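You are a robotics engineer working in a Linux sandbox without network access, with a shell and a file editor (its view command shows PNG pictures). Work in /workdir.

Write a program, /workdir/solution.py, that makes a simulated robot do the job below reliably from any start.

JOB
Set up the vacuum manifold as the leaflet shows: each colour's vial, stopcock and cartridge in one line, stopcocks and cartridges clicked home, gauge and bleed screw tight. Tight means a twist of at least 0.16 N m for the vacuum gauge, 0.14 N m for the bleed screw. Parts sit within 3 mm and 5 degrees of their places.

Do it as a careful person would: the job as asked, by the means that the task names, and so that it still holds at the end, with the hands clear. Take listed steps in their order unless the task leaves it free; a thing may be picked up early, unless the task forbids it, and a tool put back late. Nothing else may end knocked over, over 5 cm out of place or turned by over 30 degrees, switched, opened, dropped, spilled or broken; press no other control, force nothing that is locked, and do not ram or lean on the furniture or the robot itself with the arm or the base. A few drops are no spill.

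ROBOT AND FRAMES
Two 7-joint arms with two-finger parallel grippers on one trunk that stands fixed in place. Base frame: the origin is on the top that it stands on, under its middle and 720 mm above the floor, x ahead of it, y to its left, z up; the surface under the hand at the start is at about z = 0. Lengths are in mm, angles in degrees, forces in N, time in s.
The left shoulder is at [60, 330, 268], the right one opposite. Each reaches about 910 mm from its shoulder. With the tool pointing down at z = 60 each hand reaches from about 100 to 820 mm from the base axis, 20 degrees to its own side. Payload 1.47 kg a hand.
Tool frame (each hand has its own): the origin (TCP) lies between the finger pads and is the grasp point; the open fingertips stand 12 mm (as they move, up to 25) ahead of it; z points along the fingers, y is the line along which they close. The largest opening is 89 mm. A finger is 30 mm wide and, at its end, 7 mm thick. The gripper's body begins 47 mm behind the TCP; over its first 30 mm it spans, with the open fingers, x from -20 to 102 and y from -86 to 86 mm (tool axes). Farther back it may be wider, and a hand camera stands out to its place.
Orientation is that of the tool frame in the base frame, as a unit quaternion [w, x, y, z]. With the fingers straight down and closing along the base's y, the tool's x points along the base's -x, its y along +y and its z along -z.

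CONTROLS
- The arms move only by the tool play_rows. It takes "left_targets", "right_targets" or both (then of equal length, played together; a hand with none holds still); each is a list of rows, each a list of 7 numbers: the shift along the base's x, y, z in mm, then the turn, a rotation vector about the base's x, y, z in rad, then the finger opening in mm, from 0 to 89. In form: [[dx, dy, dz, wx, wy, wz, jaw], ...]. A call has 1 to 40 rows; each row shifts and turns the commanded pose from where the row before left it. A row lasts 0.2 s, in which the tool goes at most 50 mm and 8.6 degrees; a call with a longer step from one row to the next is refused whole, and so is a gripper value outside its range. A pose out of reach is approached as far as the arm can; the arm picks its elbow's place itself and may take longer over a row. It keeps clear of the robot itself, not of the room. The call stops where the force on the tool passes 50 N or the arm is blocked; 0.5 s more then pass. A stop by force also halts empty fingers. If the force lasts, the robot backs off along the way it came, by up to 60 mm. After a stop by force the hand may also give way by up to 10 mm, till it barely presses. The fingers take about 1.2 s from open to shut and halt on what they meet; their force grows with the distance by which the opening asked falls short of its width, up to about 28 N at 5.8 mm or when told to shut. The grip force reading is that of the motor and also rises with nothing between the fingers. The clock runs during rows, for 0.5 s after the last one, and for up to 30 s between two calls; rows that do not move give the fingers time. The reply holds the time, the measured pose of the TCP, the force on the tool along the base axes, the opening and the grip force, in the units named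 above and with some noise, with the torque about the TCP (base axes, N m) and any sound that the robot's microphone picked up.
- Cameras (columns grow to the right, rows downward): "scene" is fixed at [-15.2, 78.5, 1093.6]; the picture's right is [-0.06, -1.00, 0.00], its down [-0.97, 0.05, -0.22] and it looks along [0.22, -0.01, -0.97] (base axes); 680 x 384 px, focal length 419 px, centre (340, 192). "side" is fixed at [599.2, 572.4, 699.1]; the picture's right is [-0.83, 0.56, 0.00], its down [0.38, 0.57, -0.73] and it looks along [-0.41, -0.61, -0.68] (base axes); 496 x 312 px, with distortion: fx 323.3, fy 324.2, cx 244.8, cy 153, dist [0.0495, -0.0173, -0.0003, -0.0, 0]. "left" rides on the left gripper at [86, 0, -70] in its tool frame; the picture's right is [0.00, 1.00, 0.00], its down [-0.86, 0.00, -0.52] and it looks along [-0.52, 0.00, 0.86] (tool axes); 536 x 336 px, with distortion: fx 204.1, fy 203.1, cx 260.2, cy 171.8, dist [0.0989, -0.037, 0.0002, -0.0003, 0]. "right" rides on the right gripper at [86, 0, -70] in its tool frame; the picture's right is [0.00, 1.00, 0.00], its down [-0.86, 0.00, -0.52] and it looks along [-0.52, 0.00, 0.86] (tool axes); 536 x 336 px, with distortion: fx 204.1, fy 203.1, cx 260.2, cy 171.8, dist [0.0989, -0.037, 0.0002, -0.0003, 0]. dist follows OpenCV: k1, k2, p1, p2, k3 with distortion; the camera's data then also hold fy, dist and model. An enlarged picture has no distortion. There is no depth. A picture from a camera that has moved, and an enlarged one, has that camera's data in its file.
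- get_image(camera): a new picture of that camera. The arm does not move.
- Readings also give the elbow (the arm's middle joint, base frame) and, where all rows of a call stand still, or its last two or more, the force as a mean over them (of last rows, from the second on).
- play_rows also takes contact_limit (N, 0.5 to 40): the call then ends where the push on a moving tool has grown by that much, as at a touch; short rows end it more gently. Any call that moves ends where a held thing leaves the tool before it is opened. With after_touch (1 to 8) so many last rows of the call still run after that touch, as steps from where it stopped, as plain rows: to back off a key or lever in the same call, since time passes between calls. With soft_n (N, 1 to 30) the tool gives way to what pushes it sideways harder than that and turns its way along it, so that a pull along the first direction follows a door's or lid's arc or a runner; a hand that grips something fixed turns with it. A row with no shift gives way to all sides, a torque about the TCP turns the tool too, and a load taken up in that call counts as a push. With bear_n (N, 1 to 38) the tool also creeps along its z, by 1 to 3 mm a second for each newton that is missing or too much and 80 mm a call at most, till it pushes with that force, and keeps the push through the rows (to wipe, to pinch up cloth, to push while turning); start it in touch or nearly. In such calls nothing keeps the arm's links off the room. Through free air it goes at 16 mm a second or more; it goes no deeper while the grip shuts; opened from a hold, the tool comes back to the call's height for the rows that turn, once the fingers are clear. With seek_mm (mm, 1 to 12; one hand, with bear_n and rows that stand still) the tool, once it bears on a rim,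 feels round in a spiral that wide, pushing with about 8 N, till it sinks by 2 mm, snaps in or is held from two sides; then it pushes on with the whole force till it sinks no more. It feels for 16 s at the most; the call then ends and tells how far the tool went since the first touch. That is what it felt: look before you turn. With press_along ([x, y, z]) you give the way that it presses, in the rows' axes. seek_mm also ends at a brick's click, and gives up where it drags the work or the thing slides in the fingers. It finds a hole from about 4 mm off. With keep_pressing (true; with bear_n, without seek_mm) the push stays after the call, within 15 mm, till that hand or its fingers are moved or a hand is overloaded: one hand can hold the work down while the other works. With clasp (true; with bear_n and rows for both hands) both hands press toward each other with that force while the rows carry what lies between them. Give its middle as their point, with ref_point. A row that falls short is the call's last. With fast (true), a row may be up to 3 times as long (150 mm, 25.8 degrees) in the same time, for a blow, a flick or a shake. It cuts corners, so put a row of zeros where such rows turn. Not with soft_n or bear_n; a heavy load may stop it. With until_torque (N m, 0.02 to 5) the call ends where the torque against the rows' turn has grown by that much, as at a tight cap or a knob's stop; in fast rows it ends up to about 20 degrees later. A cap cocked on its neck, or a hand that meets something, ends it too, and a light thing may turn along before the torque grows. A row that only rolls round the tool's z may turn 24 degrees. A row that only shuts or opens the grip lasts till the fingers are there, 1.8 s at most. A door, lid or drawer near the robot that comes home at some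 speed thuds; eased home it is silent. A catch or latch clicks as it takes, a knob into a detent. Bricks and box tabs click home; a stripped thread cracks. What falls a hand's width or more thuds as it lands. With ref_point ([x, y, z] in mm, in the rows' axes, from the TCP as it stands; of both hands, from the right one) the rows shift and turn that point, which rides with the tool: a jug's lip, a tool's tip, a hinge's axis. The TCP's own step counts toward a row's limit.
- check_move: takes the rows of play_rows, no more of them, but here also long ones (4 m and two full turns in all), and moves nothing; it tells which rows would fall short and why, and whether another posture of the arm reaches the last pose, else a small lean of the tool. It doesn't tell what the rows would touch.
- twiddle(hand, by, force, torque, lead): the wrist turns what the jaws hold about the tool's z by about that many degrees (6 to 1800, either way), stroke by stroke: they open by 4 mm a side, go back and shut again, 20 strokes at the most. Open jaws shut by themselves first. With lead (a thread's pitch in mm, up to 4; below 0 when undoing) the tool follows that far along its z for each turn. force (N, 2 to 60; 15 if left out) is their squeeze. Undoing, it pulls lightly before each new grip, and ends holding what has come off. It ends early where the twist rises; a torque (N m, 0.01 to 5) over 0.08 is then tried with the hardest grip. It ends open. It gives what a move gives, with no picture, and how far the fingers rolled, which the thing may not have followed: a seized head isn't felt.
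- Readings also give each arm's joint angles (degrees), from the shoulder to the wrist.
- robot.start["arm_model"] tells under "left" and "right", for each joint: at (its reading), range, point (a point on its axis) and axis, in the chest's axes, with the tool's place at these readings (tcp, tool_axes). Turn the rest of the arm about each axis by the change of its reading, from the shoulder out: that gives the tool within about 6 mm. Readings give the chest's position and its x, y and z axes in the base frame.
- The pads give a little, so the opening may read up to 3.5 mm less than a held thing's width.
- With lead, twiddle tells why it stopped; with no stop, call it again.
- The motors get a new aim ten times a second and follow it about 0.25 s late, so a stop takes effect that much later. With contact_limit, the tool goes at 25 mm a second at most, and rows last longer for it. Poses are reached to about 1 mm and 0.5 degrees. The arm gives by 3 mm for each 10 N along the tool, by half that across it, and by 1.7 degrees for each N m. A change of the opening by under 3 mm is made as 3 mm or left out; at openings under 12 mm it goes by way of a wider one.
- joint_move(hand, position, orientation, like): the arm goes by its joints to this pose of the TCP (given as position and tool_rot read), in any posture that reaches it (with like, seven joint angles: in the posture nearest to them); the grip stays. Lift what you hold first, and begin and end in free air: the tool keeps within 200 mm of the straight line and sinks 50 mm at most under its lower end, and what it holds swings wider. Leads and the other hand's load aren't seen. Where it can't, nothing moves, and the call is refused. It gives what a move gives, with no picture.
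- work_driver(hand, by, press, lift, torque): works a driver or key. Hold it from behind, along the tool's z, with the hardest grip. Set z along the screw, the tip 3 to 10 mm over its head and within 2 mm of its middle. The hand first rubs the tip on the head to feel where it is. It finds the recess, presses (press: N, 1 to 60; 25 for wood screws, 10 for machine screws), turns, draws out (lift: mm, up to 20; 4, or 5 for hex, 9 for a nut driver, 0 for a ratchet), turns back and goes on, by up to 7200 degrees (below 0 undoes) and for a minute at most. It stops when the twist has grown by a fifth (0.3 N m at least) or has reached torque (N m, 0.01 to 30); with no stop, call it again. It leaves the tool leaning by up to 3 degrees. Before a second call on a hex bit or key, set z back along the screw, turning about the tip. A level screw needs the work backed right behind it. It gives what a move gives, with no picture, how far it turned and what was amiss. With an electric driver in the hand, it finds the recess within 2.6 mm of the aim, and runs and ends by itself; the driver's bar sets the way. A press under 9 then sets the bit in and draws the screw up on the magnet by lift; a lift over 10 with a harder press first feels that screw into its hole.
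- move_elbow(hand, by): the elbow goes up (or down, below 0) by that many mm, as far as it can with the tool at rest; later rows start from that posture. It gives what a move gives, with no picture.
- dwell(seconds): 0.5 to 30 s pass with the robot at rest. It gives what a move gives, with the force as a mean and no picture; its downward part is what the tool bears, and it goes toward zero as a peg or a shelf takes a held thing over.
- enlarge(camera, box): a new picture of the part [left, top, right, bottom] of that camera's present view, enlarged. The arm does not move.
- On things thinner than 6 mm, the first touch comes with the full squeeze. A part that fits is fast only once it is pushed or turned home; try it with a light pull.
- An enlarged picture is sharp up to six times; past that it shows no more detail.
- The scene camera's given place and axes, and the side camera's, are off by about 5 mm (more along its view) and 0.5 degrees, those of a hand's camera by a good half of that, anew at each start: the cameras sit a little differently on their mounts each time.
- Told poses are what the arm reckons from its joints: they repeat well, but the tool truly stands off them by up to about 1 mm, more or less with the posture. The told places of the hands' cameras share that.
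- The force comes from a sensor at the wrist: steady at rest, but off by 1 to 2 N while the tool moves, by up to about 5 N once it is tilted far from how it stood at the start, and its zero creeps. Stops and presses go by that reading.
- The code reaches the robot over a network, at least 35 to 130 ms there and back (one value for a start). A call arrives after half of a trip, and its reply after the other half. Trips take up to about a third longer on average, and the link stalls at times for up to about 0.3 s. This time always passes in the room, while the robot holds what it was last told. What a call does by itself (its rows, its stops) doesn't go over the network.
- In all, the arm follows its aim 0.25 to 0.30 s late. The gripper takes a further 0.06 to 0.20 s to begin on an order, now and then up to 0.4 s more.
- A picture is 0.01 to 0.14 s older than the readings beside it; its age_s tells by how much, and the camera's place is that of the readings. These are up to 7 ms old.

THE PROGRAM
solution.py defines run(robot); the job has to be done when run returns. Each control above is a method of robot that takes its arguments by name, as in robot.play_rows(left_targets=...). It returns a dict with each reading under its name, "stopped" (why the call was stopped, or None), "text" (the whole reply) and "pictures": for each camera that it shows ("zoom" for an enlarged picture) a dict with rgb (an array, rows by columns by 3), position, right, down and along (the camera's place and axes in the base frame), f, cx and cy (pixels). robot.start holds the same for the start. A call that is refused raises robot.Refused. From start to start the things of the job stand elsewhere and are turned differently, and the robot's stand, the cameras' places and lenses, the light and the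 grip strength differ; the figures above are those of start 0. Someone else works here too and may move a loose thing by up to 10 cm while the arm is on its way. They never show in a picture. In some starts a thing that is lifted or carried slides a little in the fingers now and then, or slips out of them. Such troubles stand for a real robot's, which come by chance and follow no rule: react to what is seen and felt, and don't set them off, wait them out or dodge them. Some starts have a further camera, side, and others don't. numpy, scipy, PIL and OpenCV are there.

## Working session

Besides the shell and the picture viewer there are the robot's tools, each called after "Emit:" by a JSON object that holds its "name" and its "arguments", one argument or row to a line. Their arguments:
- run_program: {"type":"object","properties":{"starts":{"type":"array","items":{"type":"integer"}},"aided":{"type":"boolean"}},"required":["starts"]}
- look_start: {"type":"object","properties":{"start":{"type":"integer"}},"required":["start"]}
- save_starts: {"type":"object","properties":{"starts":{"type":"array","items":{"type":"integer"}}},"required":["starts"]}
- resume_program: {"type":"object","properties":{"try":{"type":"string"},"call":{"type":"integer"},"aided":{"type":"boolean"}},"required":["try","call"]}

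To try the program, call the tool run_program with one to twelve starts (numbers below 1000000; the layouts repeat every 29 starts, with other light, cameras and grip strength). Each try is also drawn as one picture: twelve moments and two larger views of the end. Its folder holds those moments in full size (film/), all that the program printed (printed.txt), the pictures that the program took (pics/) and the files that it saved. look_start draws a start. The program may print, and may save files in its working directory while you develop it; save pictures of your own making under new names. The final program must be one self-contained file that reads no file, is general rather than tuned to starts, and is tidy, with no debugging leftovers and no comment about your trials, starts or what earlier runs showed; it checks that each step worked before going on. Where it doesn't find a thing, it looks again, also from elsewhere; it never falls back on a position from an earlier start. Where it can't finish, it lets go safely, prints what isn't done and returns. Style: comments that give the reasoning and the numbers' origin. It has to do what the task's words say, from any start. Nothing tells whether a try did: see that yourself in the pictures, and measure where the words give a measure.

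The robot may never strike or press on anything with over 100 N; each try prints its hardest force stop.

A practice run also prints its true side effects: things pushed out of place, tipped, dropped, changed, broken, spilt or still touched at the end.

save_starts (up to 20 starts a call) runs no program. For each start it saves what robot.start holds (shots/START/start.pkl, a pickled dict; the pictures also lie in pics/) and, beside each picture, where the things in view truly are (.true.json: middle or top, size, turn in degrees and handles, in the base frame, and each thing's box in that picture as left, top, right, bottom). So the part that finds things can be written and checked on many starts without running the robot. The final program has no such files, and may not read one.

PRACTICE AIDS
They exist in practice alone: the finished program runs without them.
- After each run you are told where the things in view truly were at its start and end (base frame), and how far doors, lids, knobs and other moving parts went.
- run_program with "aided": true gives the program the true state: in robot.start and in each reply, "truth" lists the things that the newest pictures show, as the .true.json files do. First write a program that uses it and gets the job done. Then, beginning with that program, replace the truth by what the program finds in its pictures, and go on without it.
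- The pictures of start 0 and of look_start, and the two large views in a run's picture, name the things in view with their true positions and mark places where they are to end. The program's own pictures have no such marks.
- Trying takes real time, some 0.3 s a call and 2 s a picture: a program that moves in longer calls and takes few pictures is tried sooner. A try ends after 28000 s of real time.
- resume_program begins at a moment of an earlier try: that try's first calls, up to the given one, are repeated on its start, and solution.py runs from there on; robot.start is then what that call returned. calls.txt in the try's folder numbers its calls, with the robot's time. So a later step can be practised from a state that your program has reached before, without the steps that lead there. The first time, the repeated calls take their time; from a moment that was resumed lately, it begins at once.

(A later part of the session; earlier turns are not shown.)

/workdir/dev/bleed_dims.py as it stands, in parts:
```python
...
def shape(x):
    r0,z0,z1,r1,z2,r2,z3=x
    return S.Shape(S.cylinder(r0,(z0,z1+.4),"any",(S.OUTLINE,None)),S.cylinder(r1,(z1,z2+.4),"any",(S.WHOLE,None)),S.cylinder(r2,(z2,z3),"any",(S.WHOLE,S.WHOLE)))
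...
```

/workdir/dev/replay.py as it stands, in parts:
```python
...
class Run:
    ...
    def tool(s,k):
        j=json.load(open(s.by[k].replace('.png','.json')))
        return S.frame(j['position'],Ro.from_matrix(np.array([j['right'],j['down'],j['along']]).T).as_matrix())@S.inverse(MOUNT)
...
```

Emit:
{"name": "run_program", "arguments": {
  "starts": [337,340,348,349,350,351,360,366,371,372,375,376]
}}

```text
start 337: the program ran to its end; ended at 1355 s after 779 calls; force stops 0; side effects: none; picture: runs/041_start337/film.png
truly, at the start (base frame, mm): manifold lid middle [284.0, 417.0, 19.0], turned 165.0 degrees; red collection vial middle [372.0, 539.0, 42.0], turned -92.0 degrees; yellow collection vial middle [280.0, 542.0, 42.0], turned -92.0 degrees; green collection vial middle [418.0, 537.0, 42.0], turned -92.0 degrees; blue collection vial middle [326.0, 541.0, 42.0], turned -92.0 degrees; vacuum gauge middle [475.0, -64.0, 19.0], turned 123.0 degrees; bleed screw middle [169.0, -54.0, 15.0], turned -55.0 degrees; red stopcock middle [212.0, -233.0, 6.0], turned 64.0 degrees; yellow stopcock middle [232.0, 173.0, 6.0], turned -51.0 degrees; green stopcock middle [399.0, 106.0, 6.0], turned 51.0 degrees; blue stopcock middle [429.0, 337.0, 6.0], turned -79.0 degrees; red cartridge middle [169.0, 189.0, 9.0], turned 75.0 degrees; yellow cartridge middle [170.0, 88.0, 9.0], turned 32.0 degrees; green cartridge middle [142.0, -136.0, 9.0], turned 145.0 degrees; blue cartridge middle [419.0, -184.0, 9.0], turned 0.0 degrees; fittings holder middle [320.0, -45.0, 8.0], turned -90.0 degrees
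truly, at the end (base frame, mm): manifold lid middle [330.0, 210.0, 105.0], turned -90.0 degrees; red collection vial middle [324.0, 273.0, 45.0], turned 112.0 degrees; yellow collection vial middle [323.0, 231.0, 45.0], turned -15.0 degrees; green collection vial middle [324.0, 190.0, 45.0], turned -114.0 degrees; blue collection vial middle [324.0, 148.0, 45.0], turned -31.0 degrees; vacuum gauge middle [324.0, 316.0, 122.0], turned -98.0 degrees; bleed screw middle [324.0, 104.0, 118.0], turned -87.0 degrees; red stopcock middle [321.0, 273.0, 118.0], turned -90.0 degrees; yellow stopcock middle [321.0, 231.0, 118.0], turned -90.0 degrees; green stopcock middle [321.0, 189.0, 118.0], turned -90.0 degrees; blue stopcock middle [321.0, 147.0, 118.0], turned -89.0 degrees; red cartridge middle [324.0, 273.0, 162.0], turned -89.0 degrees; yellow cartridge middle [324.0, 231.0, 162.0], turned -73.0 degrees; green cartridge middle [324.0, 189.0, 162.0], turned -103.0 degrees; blue cartridge middle [324.0, 147.0, 162.0], turned -2.0 degrees; pump head middle [320.0, -550.0, 62.0], turned -90.0 degrees
the fingers didn't get the blue stopcock right
The manifold is set up.

start 340: the program ran to its end; ended at 1415 s after 777 calls; force stops 0; side effects: none; picture: runs/041_start340/film.png
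truly, at the start (base frame, mm): manifold lid middle [297.0, 118.0, 19.0], turned -6.0 degrees; red collection vial middle [332.0, 253.0, 42.0], turned -78.0 degrees; yellow collection vial middle [242.0, 234.0, 42.0], turned -78.0 degrees; green collection vial middle [377.0, 263.0, 42.0], turned -78.0 degrees; blue collection vial middle [287.0, 244.0, 42.0], turned -78.0 degrees; vacuum gauge middle [327.0, -480.0, 19.0], turned -47.0 degrees; bleed screw middle [402.0, -246.0, 15.0], turned -137.0 degrees; red stopcock middle [431.0, -138.0, 5.0], turned 165.0 degrees; yellow stopcock middle [240.0, -182.0, 6.0], turned 68.0 degrees; green stopcock middle [158.0, -303.0, 6.0], turned 12.0 degrees; blue stopcock middle [448.0, -123.0, 6.0], turned 58.0 degrees; red cartridge middle [87.0, -186.0, 9.0], turned 7.0 degrees; yellow cartridge middle [198.0, -95.0, 9.0], turned -80.0 degrees; green cartridge middle [439.0, -34.0, 9.0], turned -9.0 degrees; blue cartridge middle [465.0, -192.0, 9.0], turned 104.0 degrees; manifold tank middle [330.0, -90.0, 46.0], turned -90.0 degrees
truly, at the end (base frame, mm): manifold lid middle [330.0, -90.0, 105.0], turned -90.0 degrees; red collection vial middle [324.0, -26.0, 45.0], turned 63.0 degrees; yellow collection vial middle [324.0, -69.0, 45.0], turned 104.0 degrees; green collection vial middle [324.0, -110.0, 45.0], turned 109.0 degrees; blue collection vial middle [324.0, -153.0, 45.0], turned -118.0 degrees; vacuum gauge middle [324.0, 16.0, 122.0], turned 120.0 degrees; bleed screw middle [324.0, -196.0, 118.0], turned -138.0 degrees; red stopcock middle [322.0, -27.0, 118.0], turned -90.0 degrees; yellow stopcock middle [321.0, -69.0, 118.0], turned -90.0 degrees; green stopcock middle [321.0, -111.0, 118.0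], turned -97.0 degrees; blue stopcock middle [321.0, -153.0, 118.0], turned -91.0 degrees; red cartridge middle [324.0, -27.0, 162.0], turned 90.0 degrees; yellow cartridge middle [324.0, -69.0, 162.0], turned -97.0 degrees; green cartridge middle [324.0, -111.0, 162.0], turned 77.0 degrees; blue cartridge middle [323.0, -154.0, 162.0], turned -135.0 degrees; pump head middle [320.0, -850.0, 62.0], turned -90.0 degrees
Not done: green stopcock (home, but its lever is turned)

start 348: the program ran to its end; ended at 1373 s after 744 calls; force stops 0; side effects: none; picture: runs/041_start348/film.png
truly, at the start (base frame, mm): manifold lid middle [131.0, 59.0, 19.0], turned 93.0 degrees; red collection vial middle [347.0, 313.0, 42.0], turned -76.0 degrees; yellow collection vial middle [258.0, 290.0, 42.0], turned -76.0 degrees; green collection vial middle [392.0, 324.0, 42.0], turned -76.0 degrees; blue collection vial middle [303.0, 301.0, 42.0], turned -76.0 degrees; vacuum gauge middle [345.0, -359.0, 19.0], turned -73.0 degrees; bleed screw middle [39.0, -175.0, 15.0], turned -120.0 degrees; red stopcock middle [437.0, 77.0, 6.0], turned -179.0 degrees; yellow stopcock middle [366.0, -88.0, 5.0], turned -163.0 degrees; green stopcock middle [391.0, -331.0, 6.0], turned 29.0 degrees; blue stopcock middle [45.0, -93.0, 6.0], turned 142.0 degrees; red cartridge middle [392.0, 191.0, 9.0], turned 47.0 degrees; yellow cartridge middle [383.0, 8.0, 9.0], turned -164.0 degrees; green cartridge middle [415.0, -79.0, 9.0], turned -135.0 degrees; blue cartridge middle [106.0, -154.0, 9.0], turned 15.0 degrees; manifold tank middle [280.0, 60.0, 46.0], turned -90.0 degrees
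truly, at the end (base frame, mm): manifold lid middle [280.0, 60.0, 105.0], turned -90.0 degrees; red collection vial middle [275.0, 122.0, 45.0], turned 126.0 degrees; yellow collection vial middle [275.0, 81.0, 45.0], turned 1.0 degrees; green collection vial middle [274.0, 39.0, 45.0], turned -132.0 degrees; blue collection vial middle [274.0, -3.0, 45.0], turned -82.0 degrees; vacuum gauge middle [274.0, 166.0, 122.0], turned -42.0 degrees; bleed screw middle [274.0, -46.0, 118.0], turned -124.0 degrees; red stopcock middle [271.0, 123.0, 118.0], turned -91.0 degrees; yellow stopcock middle [271.0, 81.0, 118.0], turned -89.0 degrees; green stopcock middle [271.0, 39.0, 118.0], turned -90.0 degrees; blue stopcock middle [271.0, -3.0, 118.0], turned -89.0 degrees; red cartridge middle [274.0, 123.0, 162.0], turned -96.0 degrees; yellow cartridge middle [274.0, 80.0, 162.0], turned -91.0 degrees; green cartridge middle [274.0, 38.0, 162.0], turned -111.0 degrees; blue cartridge middle [274.0, -3.0, 162.0], turned -89.0 degrees; pump head middle [270.0, -700.0, 62.0], turned -90.0 degrees
The manifold is set up.

start 349: the program ran to its end; ended at 1449 s after 780 calls; force stops 0; side effects: none; picture: runs/041_start349/film.png
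truly, at the start (base frame, mm): manifold lid middle [273.0, 419.0, 19.0], turned 9.0 degrees; red collection vial middle [306.0, 530.0, 42.0], turned -87.0 degrees; yellow collection vial middle [214.0, 526.0, 42.0], turned -87.0 degrees; green collection vial middle [352.0, 533.0, 42.0], turned -87.0 degrees; blue collection vial middle [260.0, 528.0, 42.0], turned -87.0 degrees; vacuum gauge middle [89.0, 65.0, 19.0], turned 83.0 degrees; bleed screw middle [408.0, 157.0, 15.0], turned -58.0 degrees; red stopcock middle [171.0, 93.0, 5.0], turned -61.0 degrees; yellow stopcock middle [453.0, 54.0, 6.0], turned -36.0 degrees; green stopcock middle [71.0, -82.0, 6.0], turned -83.0 degrees; blue stopcock middle [479.0, 177.0, 6.0], turned 163.0 degrees; red cartridge middle [216.0, 238.0, 9.0], turned 82.0 degrees; yellow cartridge middle [424.0, -142.0, 9.0], turned -70.0 degrees; green cartridge middle [471.0, -56.0, 9.0], turned -109.0 degrees; blue cartridge middle [349.0, -212.0, 9.0], turned -32.0 degrees; vial holder middle [283.0, 529.0, 13.0], turned -87.0 degrees
truly, at the end (base frame, mm): manifold lid middle [330.0, 210.0, 105.0], turned -90.0 degrees; red collection vial middle [324.0, 272.0, 45.0], turned 107.0 degrees; yellow collection vial middle [323.0, 231.0, 45.0], turned -132.0 degrees; green collection vial middle [323.0, 189.0, 45.0], turned -83.0 degrees; blue collection vial middle [324.0, 147.0, 45.0], turned -7.0 degrees; vacuum gauge middle [324.0, 316.0, 122.0], turned 123.0 degrees; bleed screw middle [323.0, 104.0, 118.0], turned -77.0 degrees; red stopcock middle [321.0, 273.0, 118.0], turned -89.0 degrees; yellow stopcock middle [321.0, 231.0, 118.0], turned -90.0 degrees; green stopcock middle [321.0, 189.0, 118.0], turned -90.0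 degrees; blue stopcock middle [321.0, 147.0, 118.0], turned -90.0 degrees; red cartridge middle [324.0, 273.0, 162.0], turned -9.0 degrees; yellow cartridge middle [324.0, 231.0, 162.0], turned 46.0 degrees; green cartridge middle [324.0, 189.0, 162.0], turned -90.0 degrees; blue cartridge middle [324.0, 146.0, 162.0], turned 89.0 degrees; pump head middle [320.0, -550.0, 62.0], turned -90.0 degrees
the left hand was stopped: stopped in row 4 (left hand): the held thing left the tool; the commanded pose is now the measured one
the left arm was stopped on its way: stopped (left hand): the held thing left the tool; the commanded pose is now the measured one
The manifold is set up.

start 350: the program ran to its end; ended at 1362 s after 796 calls; force stops 0; side effects: none; picture: runs/041_start350/film.png
truly, at the start (base frame, mm): manifold lid middle [272.0, 415.0, 19.0], turned 11.0 degrees; red collection vial middle [273.0, 575.0, 42.0], turned -69.0 degrees; yellow collection vial middle [187.0, 541.0, 42.0], turned -69.0 degrees; green collection vial middle [316.0, 592.0, 42.0], turned -69.0 degrees; blue collection vial middle [230.0, 558.0, 42.0], turned -69.0 degrees; vacuum gauge middle [448.0, 34.0, 19.0], turned -115.0 degrees; bleed screw middle [458.0, 180.0, 15.0], turned 87.0 degrees; red stopcock middle [338.0, -223.0, 6.0], turned 80.0 degrees; yellow stopcock middle [138.0, 6.0, 6.0], turned -75.0 degrees; green stopcock middle [574.0, -30.0, 6.0], turned 165.0 degrees; blue stopcock middle [387.0, 290.0, 5.0], turned 31.0 degrees; red cartridge middle [142.0, 123.0, 9.0], turned 43.0 degrees; yellow cartridge middle [473.0, -174.0, 9.0], turned 168.0 degrees; green cartridge middle [212.0, 192.0, 9.0], turned 13.0 degrees;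 blue cartridge middle [171.0, 59.0, 9.0], turned -3.0 degrees; fittings holder middle [320.0, -45.0, 8.0], turned -90.0 degrees
truly, at the end (base frame, mm): manifold lid middle [330.0, 211.0, 105.0], turned -90.0 degrees; red collection vial middle [323.0, 273.0, 45.0], turned -122.0 degrees; yellow collection vial middle [324.0, 231.0, 45.0], turned -134.0 degrees; green collection vial middle [324.0, 190.0, 45.0], turned -151.0 degrees; blue collection vial middle [324.0, 147.0, 45.0], turned 74.0 degrees; vacuum gauge middle [324.0, 317.0, 122.0], turned -88.0 degrees; bleed screw middle [324.0, 105.0, 118.0], turned 17.0 degrees; red stopcock middle [321.0, 274.0, 118.0], turned -90.0 degrees; yellow stopcock middle [321.0, 232.0, 118.0], turned -89.0 degrees; green stopcock middle [321.0, 190.0, 118.0], turned -89.0 degrees; blue stopcock middle [321.0, 148.0, 118.0], turned -90.0 degrees; red cartridge middle [324.0, 274.0, 162.0], turned -101.0 degrees; yellow cartridge middle [324.0, 232.0, 162.0], turned -15.0 degrees; green cartridge middle [324.0, 190.0, 162.0], turned -96.0 degrees; blue cartridge middle [324.0, 148.0, 162.0], turned -92.0 degrees; pump head middle [320.0, -550.0, 62.0], turned -90.0 degrees
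the fingers didn't get the bleed screw right
The manifold is set up.

start 351: the program ran to its end; ended at 1420 s after 776 calls; force stops 0; side effects: none; picture: runs/041_start351/film.png
truly, at the start (base frame, mm): manifold lid middle [345.0, 169.0, 19.0], turned -8.0 degrees; red collection vial middle [409.0, 291.0, 42.0], turned -112.0 degrees; yellow collection vial middle [324.0, 326.0, 42.0], turned -112.0 degrees; green collection vial middle [452.0, 274.0, 42.0], turned -112.0 degrees; blue collection vial middle [367.0, 309.0, 42.0], turned -112.0 degrees; vacuum gauge middle [108.0, 12.0, 19.0], turned -20.0 degrees; bleed screw middle [415.0, -125.0, 15.0], turned 176.0 degrees; red stopcock middle [496.0, -249.0, 5.0], turned -177.0 degrees; yellow stopcock middle [402.0, -177.0, 5.0], turned -6.0 degrees; green stopcock middle [142.0, -197.0, 6.0], turned -15.0 degrees; blue stopcock middle [394.0, -48.0, 6.0], turned -21.0 degrees; red cartridge middle [125.0, -93.0, 9.0], turned 76.0 degrees; yellow cartridge middle [236.0, -108.0, 9.0], turned 81.0 degrees; green cartridge middle [272.0, -403.0, 14.0], turned 30.0 degrees; blue cartridge middle [442.0, 17.0, 9.0], turned 111.0 degrees; vial holder middle [388.0, 300.0, 13.0], turned -112.0 degrees
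truly, at the end (base frame, mm): manifold lid middle [330.0, -39.0, 105.0], turned -90.0 degrees; red collection vial middle [324.0, 23.0, 45.0], turned 56.0 degrees; yellow collection vial middle [324.0, -19.0, 45.0], turned 116.0 degrees; green collection vial middle [323.0, -60.0, 45.0], turned 65.0 degrees; blue collection vial middle [324.0, -102.0, 45.0], turned 107.0 degrees; vacuum gauge middle [324.0, 67.0, 122.0], turned -99.0 degrees; bleed screw middle [323.0, -145.0, 118.0], turned 5.0 degrees; red stopcock middle [321.0, 24.0, 118.0], turned -90.0 degrees; yellow stopcock middle [321.0, -18.0, 118.0], turned -89.0 degrees; green stopcock middle [321.0, -60.0, 118.0], turned -91.0 degrees; blue stopcock middle [321.0, -102.0, 118.0], turned -90.0 degrees; red cartridge middle [324.0, 24.0, 162.0], turned -95.0 degrees; yellow cartridge middle [324.0, -18.0, 162.0], turned -91.0 degrees; green cartridge middle [324.0, -60.0, 162.0], turned -123.0 degrees; blue cartridge middle [324.0, -102.0, 162.0], turned -127.0 degrees; pump head middle [320.0, -800.0, 62.0], turned -90.0 degrees
The manifold is set up.

start 360: the program ran to its end; ended at 1551 s after 867 calls; force stops 0; side effects: none; picture: runs/041_start360/film.png
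truly, at the start (base frame, mm): manifold lid middle [263.0, 131.0, 19.0], turned 3.0 degrees; red collection vial middle [355.0, 280.0, 42.0], turned -55.0 degrees; yellow collection vial middle [279.0, 228.0, 42.0], turned -55.0 degrees; green collection vial middle [393.0, 306.0, 42.0], turned -55.0 degrees; blue collection vial middle [317.0, 254.0, 42.0], turned -55.0 degrees; vacuum gauge middle [270.0, -527.0, 19.0], turned 167.0 degrees; bleed screw middle [375.0, -88.0, 15.0], turned -137.0 degrees; red stopcock middle [135.0, -169.0, 5.0], turned -165.0 degrees; yellow stopcock middle [348.0, -190.0, 6.0], turned -24.0 degrees; green stopcock middle [344.0, -522.0, 6.0], turned 54.0 degrees; blue stopcock middle [92.0, -411.0, 5.0], turned -57.0 degrees; red cartridge middle [392.0, -39.0, 9.0], turned 171.0 degrees; yellow cartridge middle [186.0, -23.0, 9.0], turned -101.0 degrees; green cartridge middle [185.0, -195.0, 9.0], turned -113.0 degrees; blue cartridge middle [426.0, -306.0, 9.0], turned 96.0 degrees; leaflet middle [559.0, -90.0, 133.0], turned -90.0 degrees
truly, at the end (base frame, mm): manifold lid middle [280.0, -90.0, 105.0], turned -90.0 degrees; red collection vial middle [275.0, -27.0, 45.0], turned 128.0 degrees; yellow collection vial middle [275.0, -69.0, 45.0], turned 101.0 degrees; green collection vial middle [275.0, -110.0, 45.0], turned 122.0 degrees; blue collection vial middle [274.0, -154.0, 45.0], turned 19.0 degrees; vacuum gauge middle [274.0, 16.0, 122.0], turned -64.0 degrees; bleed screw middle [274.0, -196.0, 118.0], turned -172.0 degrees; red stopcock middle [271.0, -27.0, 118.0], turned -90.0 degrees; yellow stopcock middle [271.0, -69.0, 118.0], turned -90.0 degrees; green stopcock middle [271.0, -111.0, 118.0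], turned -90.0 degrees; blue stopcock middle [271.0, -153.0, 118.0], turned -90.0 degrees; red cartridge middle [274.0, -28.0, 162.0], turned -103.0 degrees; yellow cartridge middle [274.0, -69.0, 162.0], turned -80.0 degrees; green cartridge middle [274.0, -112.0, 162.0], turned -75.0 degrees; blue cartridge middle [274.0, -154.0, 162.0], turned -96.0 degrees; pump head middle [270.0, -850.0, 62.0], turned -90.0 degrees
the fingers didn't get the vacuum gauge right
the fingers met something while they pushed the blue stopcock clear
The manifold is set up.

start 366: the program ran to its end; ended at 1414 s after 768 calls; force stops 0; side effects: none; picture: runs/041_start366/film.png
truly, at the start (base frame, mm): manifold lid middle [284.0, 417.0, 19.0], turned 165.0 degrees; red collection vial middle [372.0, 539.0, 42.0], turned -92.0 degrees; yellow collection vial middle [280.0, 542.0, 42.0], turned -92.0 degrees; green collection vial middle [418.0, 537.0, 42.0], turned -92.0 degrees; blue collection vial middle [326.0, 541.0, 42.0], turned -92.0 degrees; vacuum gauge middle [475.0, -64.0, 19.0], turned 123.0 degrees; bleed screw middle [169.0, -54.0, 15.0], turned -55.0 degrees; red stopcock middle [212.0, -233.0, 6.0], turned 64.0 degrees; yellow stopcock middle [232.0, 173.0, 6.0], turned -51.0 degrees; green stopcock middle [399.0, 106.0, 6.0], turned 51.0 degrees; blue stopcock middle [429.0, 337.0, 6.0], turned -79.0 degrees; red cartridge middle [169.0, 189.0, 9.0], turned 75.0 degrees; yellow cartridge middle [170.0, 88.0, 9.0], turned 32.0 degrees; green cartridge middle [142.0, -136.0, 9.0], turned 145.0 degrees; blue cartridge middle [419.0, -184.0, 9.0], turned 0.0 degrees; vial holder middle [349.0, 540.0, 13.0], turned -92.0 degrees
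truly, at the end (base frame, mm): manifold lid middle [330.0, 211.0, 105.0], turned -90.0 degrees; red collection vial middle [323.0, 273.0, 45.0], turned -129.0 degrees; yellow collection vial middle [324.0, 231.0, 45.0], turned -18.0 degrees; green collection vial middle [324.0, 189.0, 45.0], turned 84.0 degrees; blue collection vial middle [324.0, 148.0, 45.0], turned -179.0 degrees; vacuum gauge middle [324.0, 317.0, 122.0], turned -95.0 degrees; bleed screw middle [324.0, 105.0, 118.0], turned 54.0 degrees; red stopcock middle [321.0, 274.0, 118.0], turned -90.0 degrees; yellow stopcock middle [321.0, 232.0, 118.0], turned -92.0 degrees; green stopcock middle [321.0, 190.0, 118.0], turned -90.0 degrees; blue stopcock middle [321.0, 148.0, 118.0], turned -90.0 degrees; red cartridge middle [324.0, 274.0, 162.0], turned -178.0 degrees; yellow cartridge middle [324.0, 232.0, 162.0], turned -89.0 degrees; green cartridge middle [324.0, 190.0, 162.0], turned -89.0 degrees; blue cartridge middle [324.0, 148.0, 162.0], turned -2.0 degrees; pump head middle [320.0, -550.0, 62.0], turned -90.0 degrees
The manifold is set up.

start 371: the program ran to its end; ended at 1607 s after 834 calls; force stops 0; side effects: none; picture: runs/041_start371/film.png
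truly, at the start (base frame, mm): manifold lid middle [319.0, 227.0, 19.0], turned 3.0 degrees; red collection vial middle [293.0, 363.0, 42.0], turned -108.0 degrees; yellow collection vial middle [205.0, 391.0, 42.0], turned -108.0 degrees; green collection vial middle [336.0, 349.0, 42.0], turned -108.0 degrees; blue collection vial middle [249.0, 377.0, 42.0], turned -108.0 degrees; vacuum gauge middle [180.0, -341.0, 19.0], turned 45.0 degrees; bleed screw middle [393.0, -248.0, 15.0], turned 60.0 degrees; red stopcock middle [318.0, -147.0, 6.0], turned 137.0 degrees; yellow stopcock middle [4.0, -145.0, 6.0], turned 45.0 degrees; green stopcock middle [376.0, 42.0, 6.0], turned 115.0 degrees; blue stopcock middle [166.0, -205.0, 13.0], turned 169.0 degrees; red cartridge middle [456.0, -373.0, 9.0], turned 12.0 degrees; yellow cartridge middle [352.0, -98.0, 9.0], turned -127.0 degrees; green cartridge middle [86.0, -92.0, 9.0], turned -84.0 degrees; blue cartridge middle [291.0, -404.0, 9.0], turned -93.0 degrees; leaflet middle [559.0, 10.0, 133.0], turned -90.0 degrees
truly, at the end (base frame, mm): manifold lid middle [280.0, 11.0, 105.0], turned -90.0 degrees; red collection vial middle [274.0, 74.0, 45.0], turned -171.0 degrees; green collection vial middle [274.0, -10.0, 45.0], turned 92.0 degrees; blue collection vial middle [274.0, -53.0, 45.0], turned 28.0 degrees; vacuum gauge middle [274.0, 117.0, 122.0], turned 150.0 degrees; bleed screw middle [274.0, -95.0, 118.0], turned -39.0 degrees; red stopcock middle [271.0, 74.0, 118.0], turned -90.0 degrees; yellow stopcock middle [271.0, 32.0, 118.0], turned -88.0 degrees; green stopcock middle [271.0, -10.0, 118.0], turned -88.0 degrees; blue stopcock middle [271.0, -52.0, 118.0], turned -90.0 degrees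; red cartridge middle [274.0, 74.0, 162.0], turned -90.0 degrees; yellow cartridge middle [274.0, 31.0, 162.0], turned -108.0 degrees; green cartridge middle [274.0, -10.0, 162.0], turned 73.0 degrees; blue cartridge middle [274.0, -52.0, 162.0], turned -103.0 degrees; pump head middle [270.0, -750.0, 62.0], turned -90.0 degrees; new seal middle [230.0, -550.0, 14.0], turned -90.0 degrees
The manifold is set up.

start 372: the program ran to its end; ended at 1486 s after 797 calls; force stops 0; side effects: none; picture: runs/041_start372/film.png
truly, at the start (base frame, mm): manifold lid middle [256.0, 520.0, 19.0], turned -179.0 degrees; red collection vial middle [270.0, 376.0, 42.0], turned -107.0 degrees; yellow collection vial middle [182.0, 402.0, 42.0], turned -107.0 degrees; green collection vial middle [314.0, 362.0, 42.0], turned -107.0 degrees; blue collection vial middle [226.0, 389.0, 42.0], turned -107.0 degrees; vacuum gauge middle [163.0, 137.0, 19.0], turned -122.0 degrees; bleed screw middle [167.0, -106.0, 15.0], turned -80.0 degrees; red stopcock middle [469.0, -202.0, 5.0], turned -161.0 degrees; yellow stopcock middle [451.0, 32.0, 6.0], turned 83.0 degrees; green stopcock middle [431.0, -114.0, 6.0], turned 25.0 degrees; blue stopcock middle [205.0, -213.0, 6.0], turned -130.0 degrees; red cartridge middle [427.0, 161.0, 9.0], turned -128.0 degrees; yellow cartridge middle [546.0, -137.0, 9.0], turned 109.0 degrees; green cartridge middle [242.0, 44.0, 9.0], turned -144.0 degrees; blue cartridge middle [321.0, -346.0, 9.0], turned -66.0 degrees; vial holder middle [248.0, 382.0, 13.0], turned -107.0 degrees
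truly, at the end (base frame, mm): manifold lid middle [330.0, 110.0, 105.0], turned -90.0 degrees; red collection vial middle [323.0, 173.0, 45.0], turned 166.0 degrees; yellow collection vial middle [324.0, 131.0, 45.0], turned -148.0 degrees; green collection vial middle [324.0, 89.0, 45.0], turned -114.0 degrees; blue collection vial middle [324.0, 46.0, 45.0], turned 54.0 degrees; vacuum gauge middle [324.0, 216.0, 122.0], turned -110.0 degrees; bleed screw middle [324.0, 4.0, 118.0], turned -117.0 degrees; red stopcock middle [321.0, 173.0, 118.0], turned -90.0 degrees; yellow stopcock middle [321.0, 131.0, 118.0], turned -90.0 degrees; green stopcock middle [321.0, 89.0, 118.0], turned -89.0 degrees; blue stopcock middle [321.0, 47.0, 118.0], turned -91.0 degrees; red cartridge middle [324.0, 173.0, 162.0], turned -83.0 degrees; yellow cartridge middle [324.0, 131.0, 162.0], turned 1.0 degrees; green cartridge middle [324.0, 90.0, 162.0], turned 91.0 degrees; blue cartridge middle [324.0, 47.0, 162.0], turned 30.0 degrees; pump head middle [320.0, -650.0, 62.0], turned -90.0 degrees
The manifold is set up.

start 375: the program ran to its end; ended at 1394 s after 795 calls; force stops 0; side effects: none; picture: runs/041_start375/film.png
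truly, at the start (base frame, mm): manifold lid middle [147.0, 163.0, 19.0], turned 147.0 degrees; red collection vial middle [436.0, 371.0, 42.0], turned -98.0 degrees; yellow collection vial middle [345.0, 384.0, 42.0], turned -98.0 degrees; green collection vial middle [481.0, 364.0, 42.0], turned -98.0 degrees; blue collection vial middle [390.0, 378.0, 42.0], turned -98.0 degrees; vacuum gauge middle [104.0, -40.0, 19.0], turned -164.0 degrees; bleed screw middle [238.0, -55.0, 15.0], turned -120.0 degrees; red stopcock middle [383.0, -300.0, 5.0], turned -37.0 degrees; yellow stopcock middle [395.0, -47.0, 5.0], turned -60.0 degrees; green stopcock middle [206.0, 33.0, 5.0], turned -34.0 degrees; blue stopcock middle [483.0, -152.0, 6.0], turned 149.0 degrees; red cartridge middle [492.0, -227.0, 9.0], turned -21.0 degrees; yellow cartridge middle [336.0, -388.0, 9.0], turned -78.0 degrees; green cartridge middle [173.0, 2.0, 9.0], turned -80.0 degrees; blue cartridge middle [436.0, -24.0, 9.0], turned 157.0 degrees; fittings holder middle [320.0, -195.0, 8.0], turned -90.0 degrees
truly, at the end (base frame, mm): manifold lid middle [330.0, 60.0, 105.0], turned -90.0 degrees; red collection vial middle [324.0, 123.0, 45.0], turned 114.0 degrees; yellow collection vial middle [324.0, 82.0, 45.0], turned -3.0 degrees; green collection vial middle [324.0, 40.0, 45.0], turned 68.0 degrees; blue collection vial middle [324.0, -2.0, 45.0], turned -8.0 degrees; vacuum gauge middle [323.0, 166.0, 122.0], turned 117.0 degrees; bleed screw middle [324.0, -46.0, 118.0], turned 50.0 degrees; red stopcock middle [321.0, 123.0, 118.0], turned -89.0 degrees; yellow stopcock middle [321.0, 81.0, 118.0], turned -90.0 degrees; green stopcock middle [321.0, 39.0, 118.0], turned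 -88.0 degrees; blue stopcock middle [321.0, -3.0, 118.0], turned -89.0 degrees; red cartridge middle [324.0, 122.0, 162.0], turned -123.0 degrees; yellow cartridge middle [324.0, 81.0, 162.0], turned -7.0 degrees; green cartridge middle [323.0, 39.0, 162.0], turned -91.0 degrees; blue cartridge middle [323.0, -3.0, 162.0], turned -91.0 degrees; pump head middle [320.0, -700.0, 62.0], turned -90.0 degrees
The manifold is set up.

start 376: the program ran to its end; ended at 1481 s after 825 calls; force stops 0; side effects: none; picture: runs/041_start376/film.png
truly, at the start (base frame, mm): manifold lid middle [327.0, 330.0, 19.0], turned 3.0 degrees; red collection vial middle [265.0, 457.0, 42.0], turned -84.0 degrees; yellow collection vial middle [173.0, 448.0, 42.0], turned -84.0 degrees; green collection vial middle [311.0, 461.0, 42.0], turned -84.0 degrees; blue collection vial middle [219.0, 452.0, 42.0], turned -84.0 degrees; vacuum gauge middle [167.0, -219.0, 19.0], turned -81.0 degrees; bleed screw middle [527.0, -119.0, 15.0], turned 15.0 degrees; red stopcock middle [259.0, -284.0, 6.0], turned 169.0 degrees; yellow stopcock middle [436.0, -205.0, 6.0], turned -77.0 degrees; green stopcock middle [389.0, -93.0, 23.0], turned 0.0 degrees; blue stopcock middle [425.0, -70.0, 5.0], turned 8.0 degrees; red cartridge middle [380.0, -299.0, 9.0], turned -168.0 degrees; yellow cartridge middle [421.0, 30.0, 9.0], turned -136.0 degrees; green cartridge middle [215.0, 52.0, 9.0], turned 142.0 degrees; blue cartridge middle [121.0, -18.0, 9.0], turned -67.0 degrees; leaflet middle [579.0, 147.0, 133.0], turned -88.0 degrees
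truly, at the end (base frame, mm): manifold lid middle [330.0, 110.0, 105.0], turned -90.0 degrees; red collection vial middle [325.0, 173.0, 45.0], turned -165.0 degrees; yellow collection vial middle [324.0, 131.0, 45.0], turned 56.0 degrees; green collection vial middle [323.0, 89.0, 45.0], turned 55.0 degrees; blue collection vial middle [324.0, 46.0, 45.0], turned -160.0 degrees; vacuum gauge middle [324.0, 216.0, 122.0], turned 167.0 degrees; bleed screw middle [324.0, 4.0, 118.0], turned 3.0 degrees; red stopcock middle [321.0, 173.0, 118.0], turned -89.0 degrees; yellow stopcock middle [321.0, 131.0, 118.0], turned -90.0 degrees; green stopcock middle [321.0, 89.0, 118.0], turned -90.0 degrees; blue stopcock middle [321.0, 47.0, 118.0], turned -89.0 degrees; red cartridge middle [324.0, 173.0, 162.0], turned -65.0 degrees; yellow cartridge middle [324.0, 131.0, 162.0], turned 179.0 degrees; green cartridge middle [324.0, 89.0, 162.0], turned -91.0 degrees; blue cartridge middle [324.0, 47.0, 162.0], turned 105.0 degrees; pump head middle [320.0, -650.0, 62.0], turned -90.0 degrees
the left arm has no clear way
the vacuum gauge isn't where it was
the blue stopcock isn't where it was
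The manifold is set up.
```

```bash
cd /workdir && cmp solution.py dev/final_041.py && echo unchanged && python - <<'E'
import sys; sys.path.insert(0,'dev')
from replay import *
import cv2
r=Run('041_start340'); ims=[]
for k in sorted(r.by):
    t=r.tool(k)
    if k>330 and t[2,2]<-0.95 and t[2,3]<185 and abs(t[1,3]+111)<8 and abs(t[0,3]-324)<12:
        print(k,np.round(t[:3,3],1),np.round(t[:3,2],3),np.round(np.degrees(np.arctan2(t[1,0],t[0,0])),1))
        im=cv2.imread(r.by[k]); h,w=im.shape[:2]
        im=cv2.resize(im[int(h*.2):int(h*.8),int(w*.38):int(w*.62)],(260,400),interpolation=cv2.INTER_CUBIC); cv2.putText(im,str(k),(5,25),0,0.8,(0,0,255),2); ims.append(im); last=k
print(';'.join(f"{c[0]} {c[1]} {c[-1][:4]}" for c in r.calls[last-22:last+2]))
top=np.hstack(ims[:6])
r=Run('041_start371'); ims=[]
ks=[k for k in sorted(r.by) if 60<k<260 and r.tool(k)[2,2]<-0.8 and abs(r.tool(k)[1,3]-32)<12 and abs(r.tool(k)[0,3]-274)<40]
print(ks)
for k in ks[-3:]:
    im=cv2.resize(cv2.imread(r.by[k]),(520,325)); cv2.putText(im,'371:'+str(k),(5,25),0,0.8,(0,0,255),2); ims.append(im)
bot=np.hstack(ims); W=max(top.shape[1],bot.shape[1])
pad=lambda a: np.pad(a,((0,0),(0,W-a.shape[1]),(0,0)))
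cv2.imwrite('view/b.png',np.vstack([pad(top),pad(bot)]))
E
```

```text
unchanged
434 [ 321.9 -111.9  173.3] [-0.    -0.001 -1.   ] -165.0
435 [ 322.  -111.9  173.3] [-0.    -0.001 -1.   ] -165.0
444 [ 323.3 -112.   148.4] [-0.019 -0.009 -1.   ] -161.5
446 [ 323.3 -111.9  148.4] [-0.02  -0.006 -1.   ] -167.2
451 [ 323.7 -111.7  145.3] [-0.01   0.001 -1.   ] -167.1
430 891.8 join;431 893.6 join;432 893.6 chec;433 894.5 play;434 894.5 enla;435 894.8 enla;436 895.7 play;437 896.8 dwel;438 899.0 play;439 899.8 play;440 902.5 play;441 903.4 play;442 904.2 play;443 905.0 play;444 905.1 enla;445 905.9 play;446 906.0 enla;447 908.7 play;448 909.5 play;449 910.3 play;450 911.1 play;451 911.2 enla;452 912.4 play;453 913.5 play
[173, 174, 184, 187]
```

View /workdir/view/b.png

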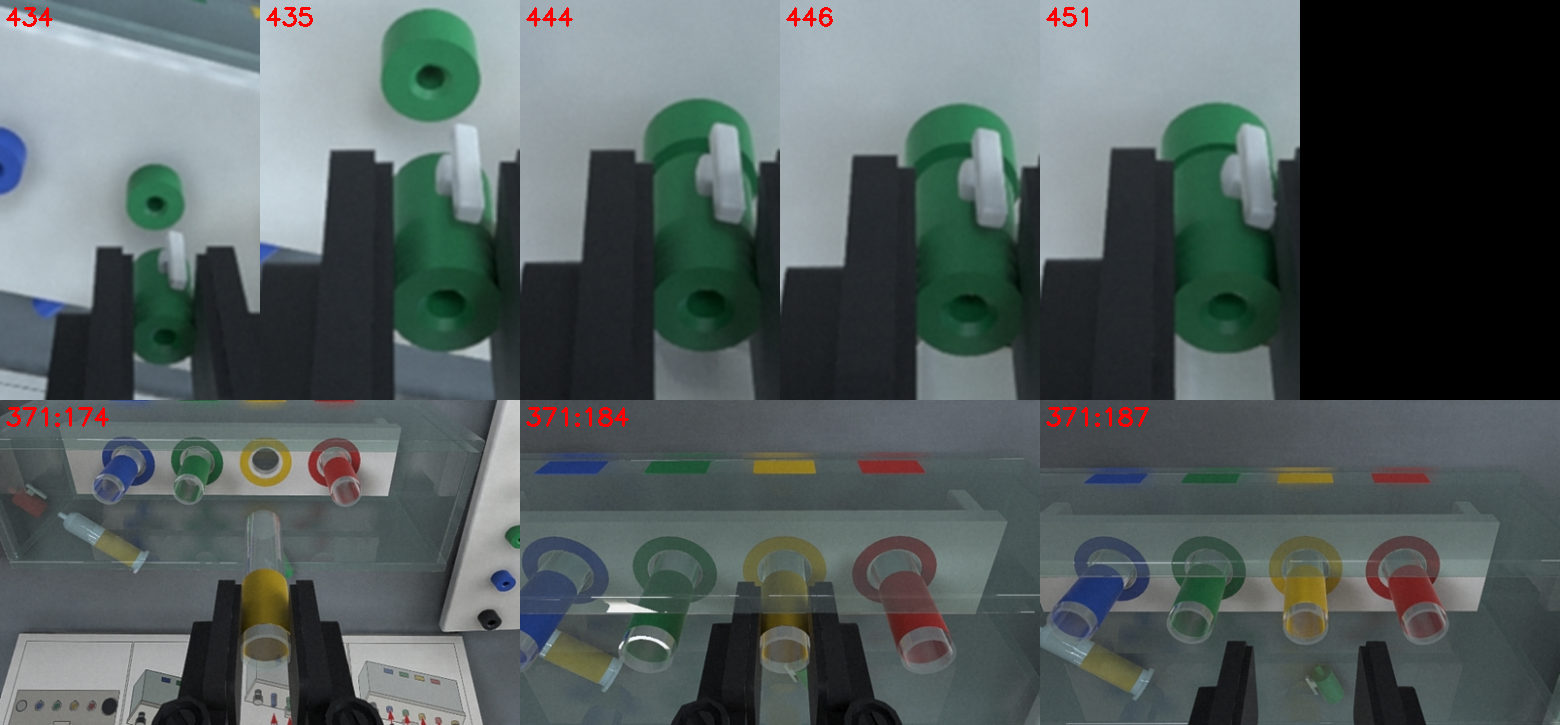

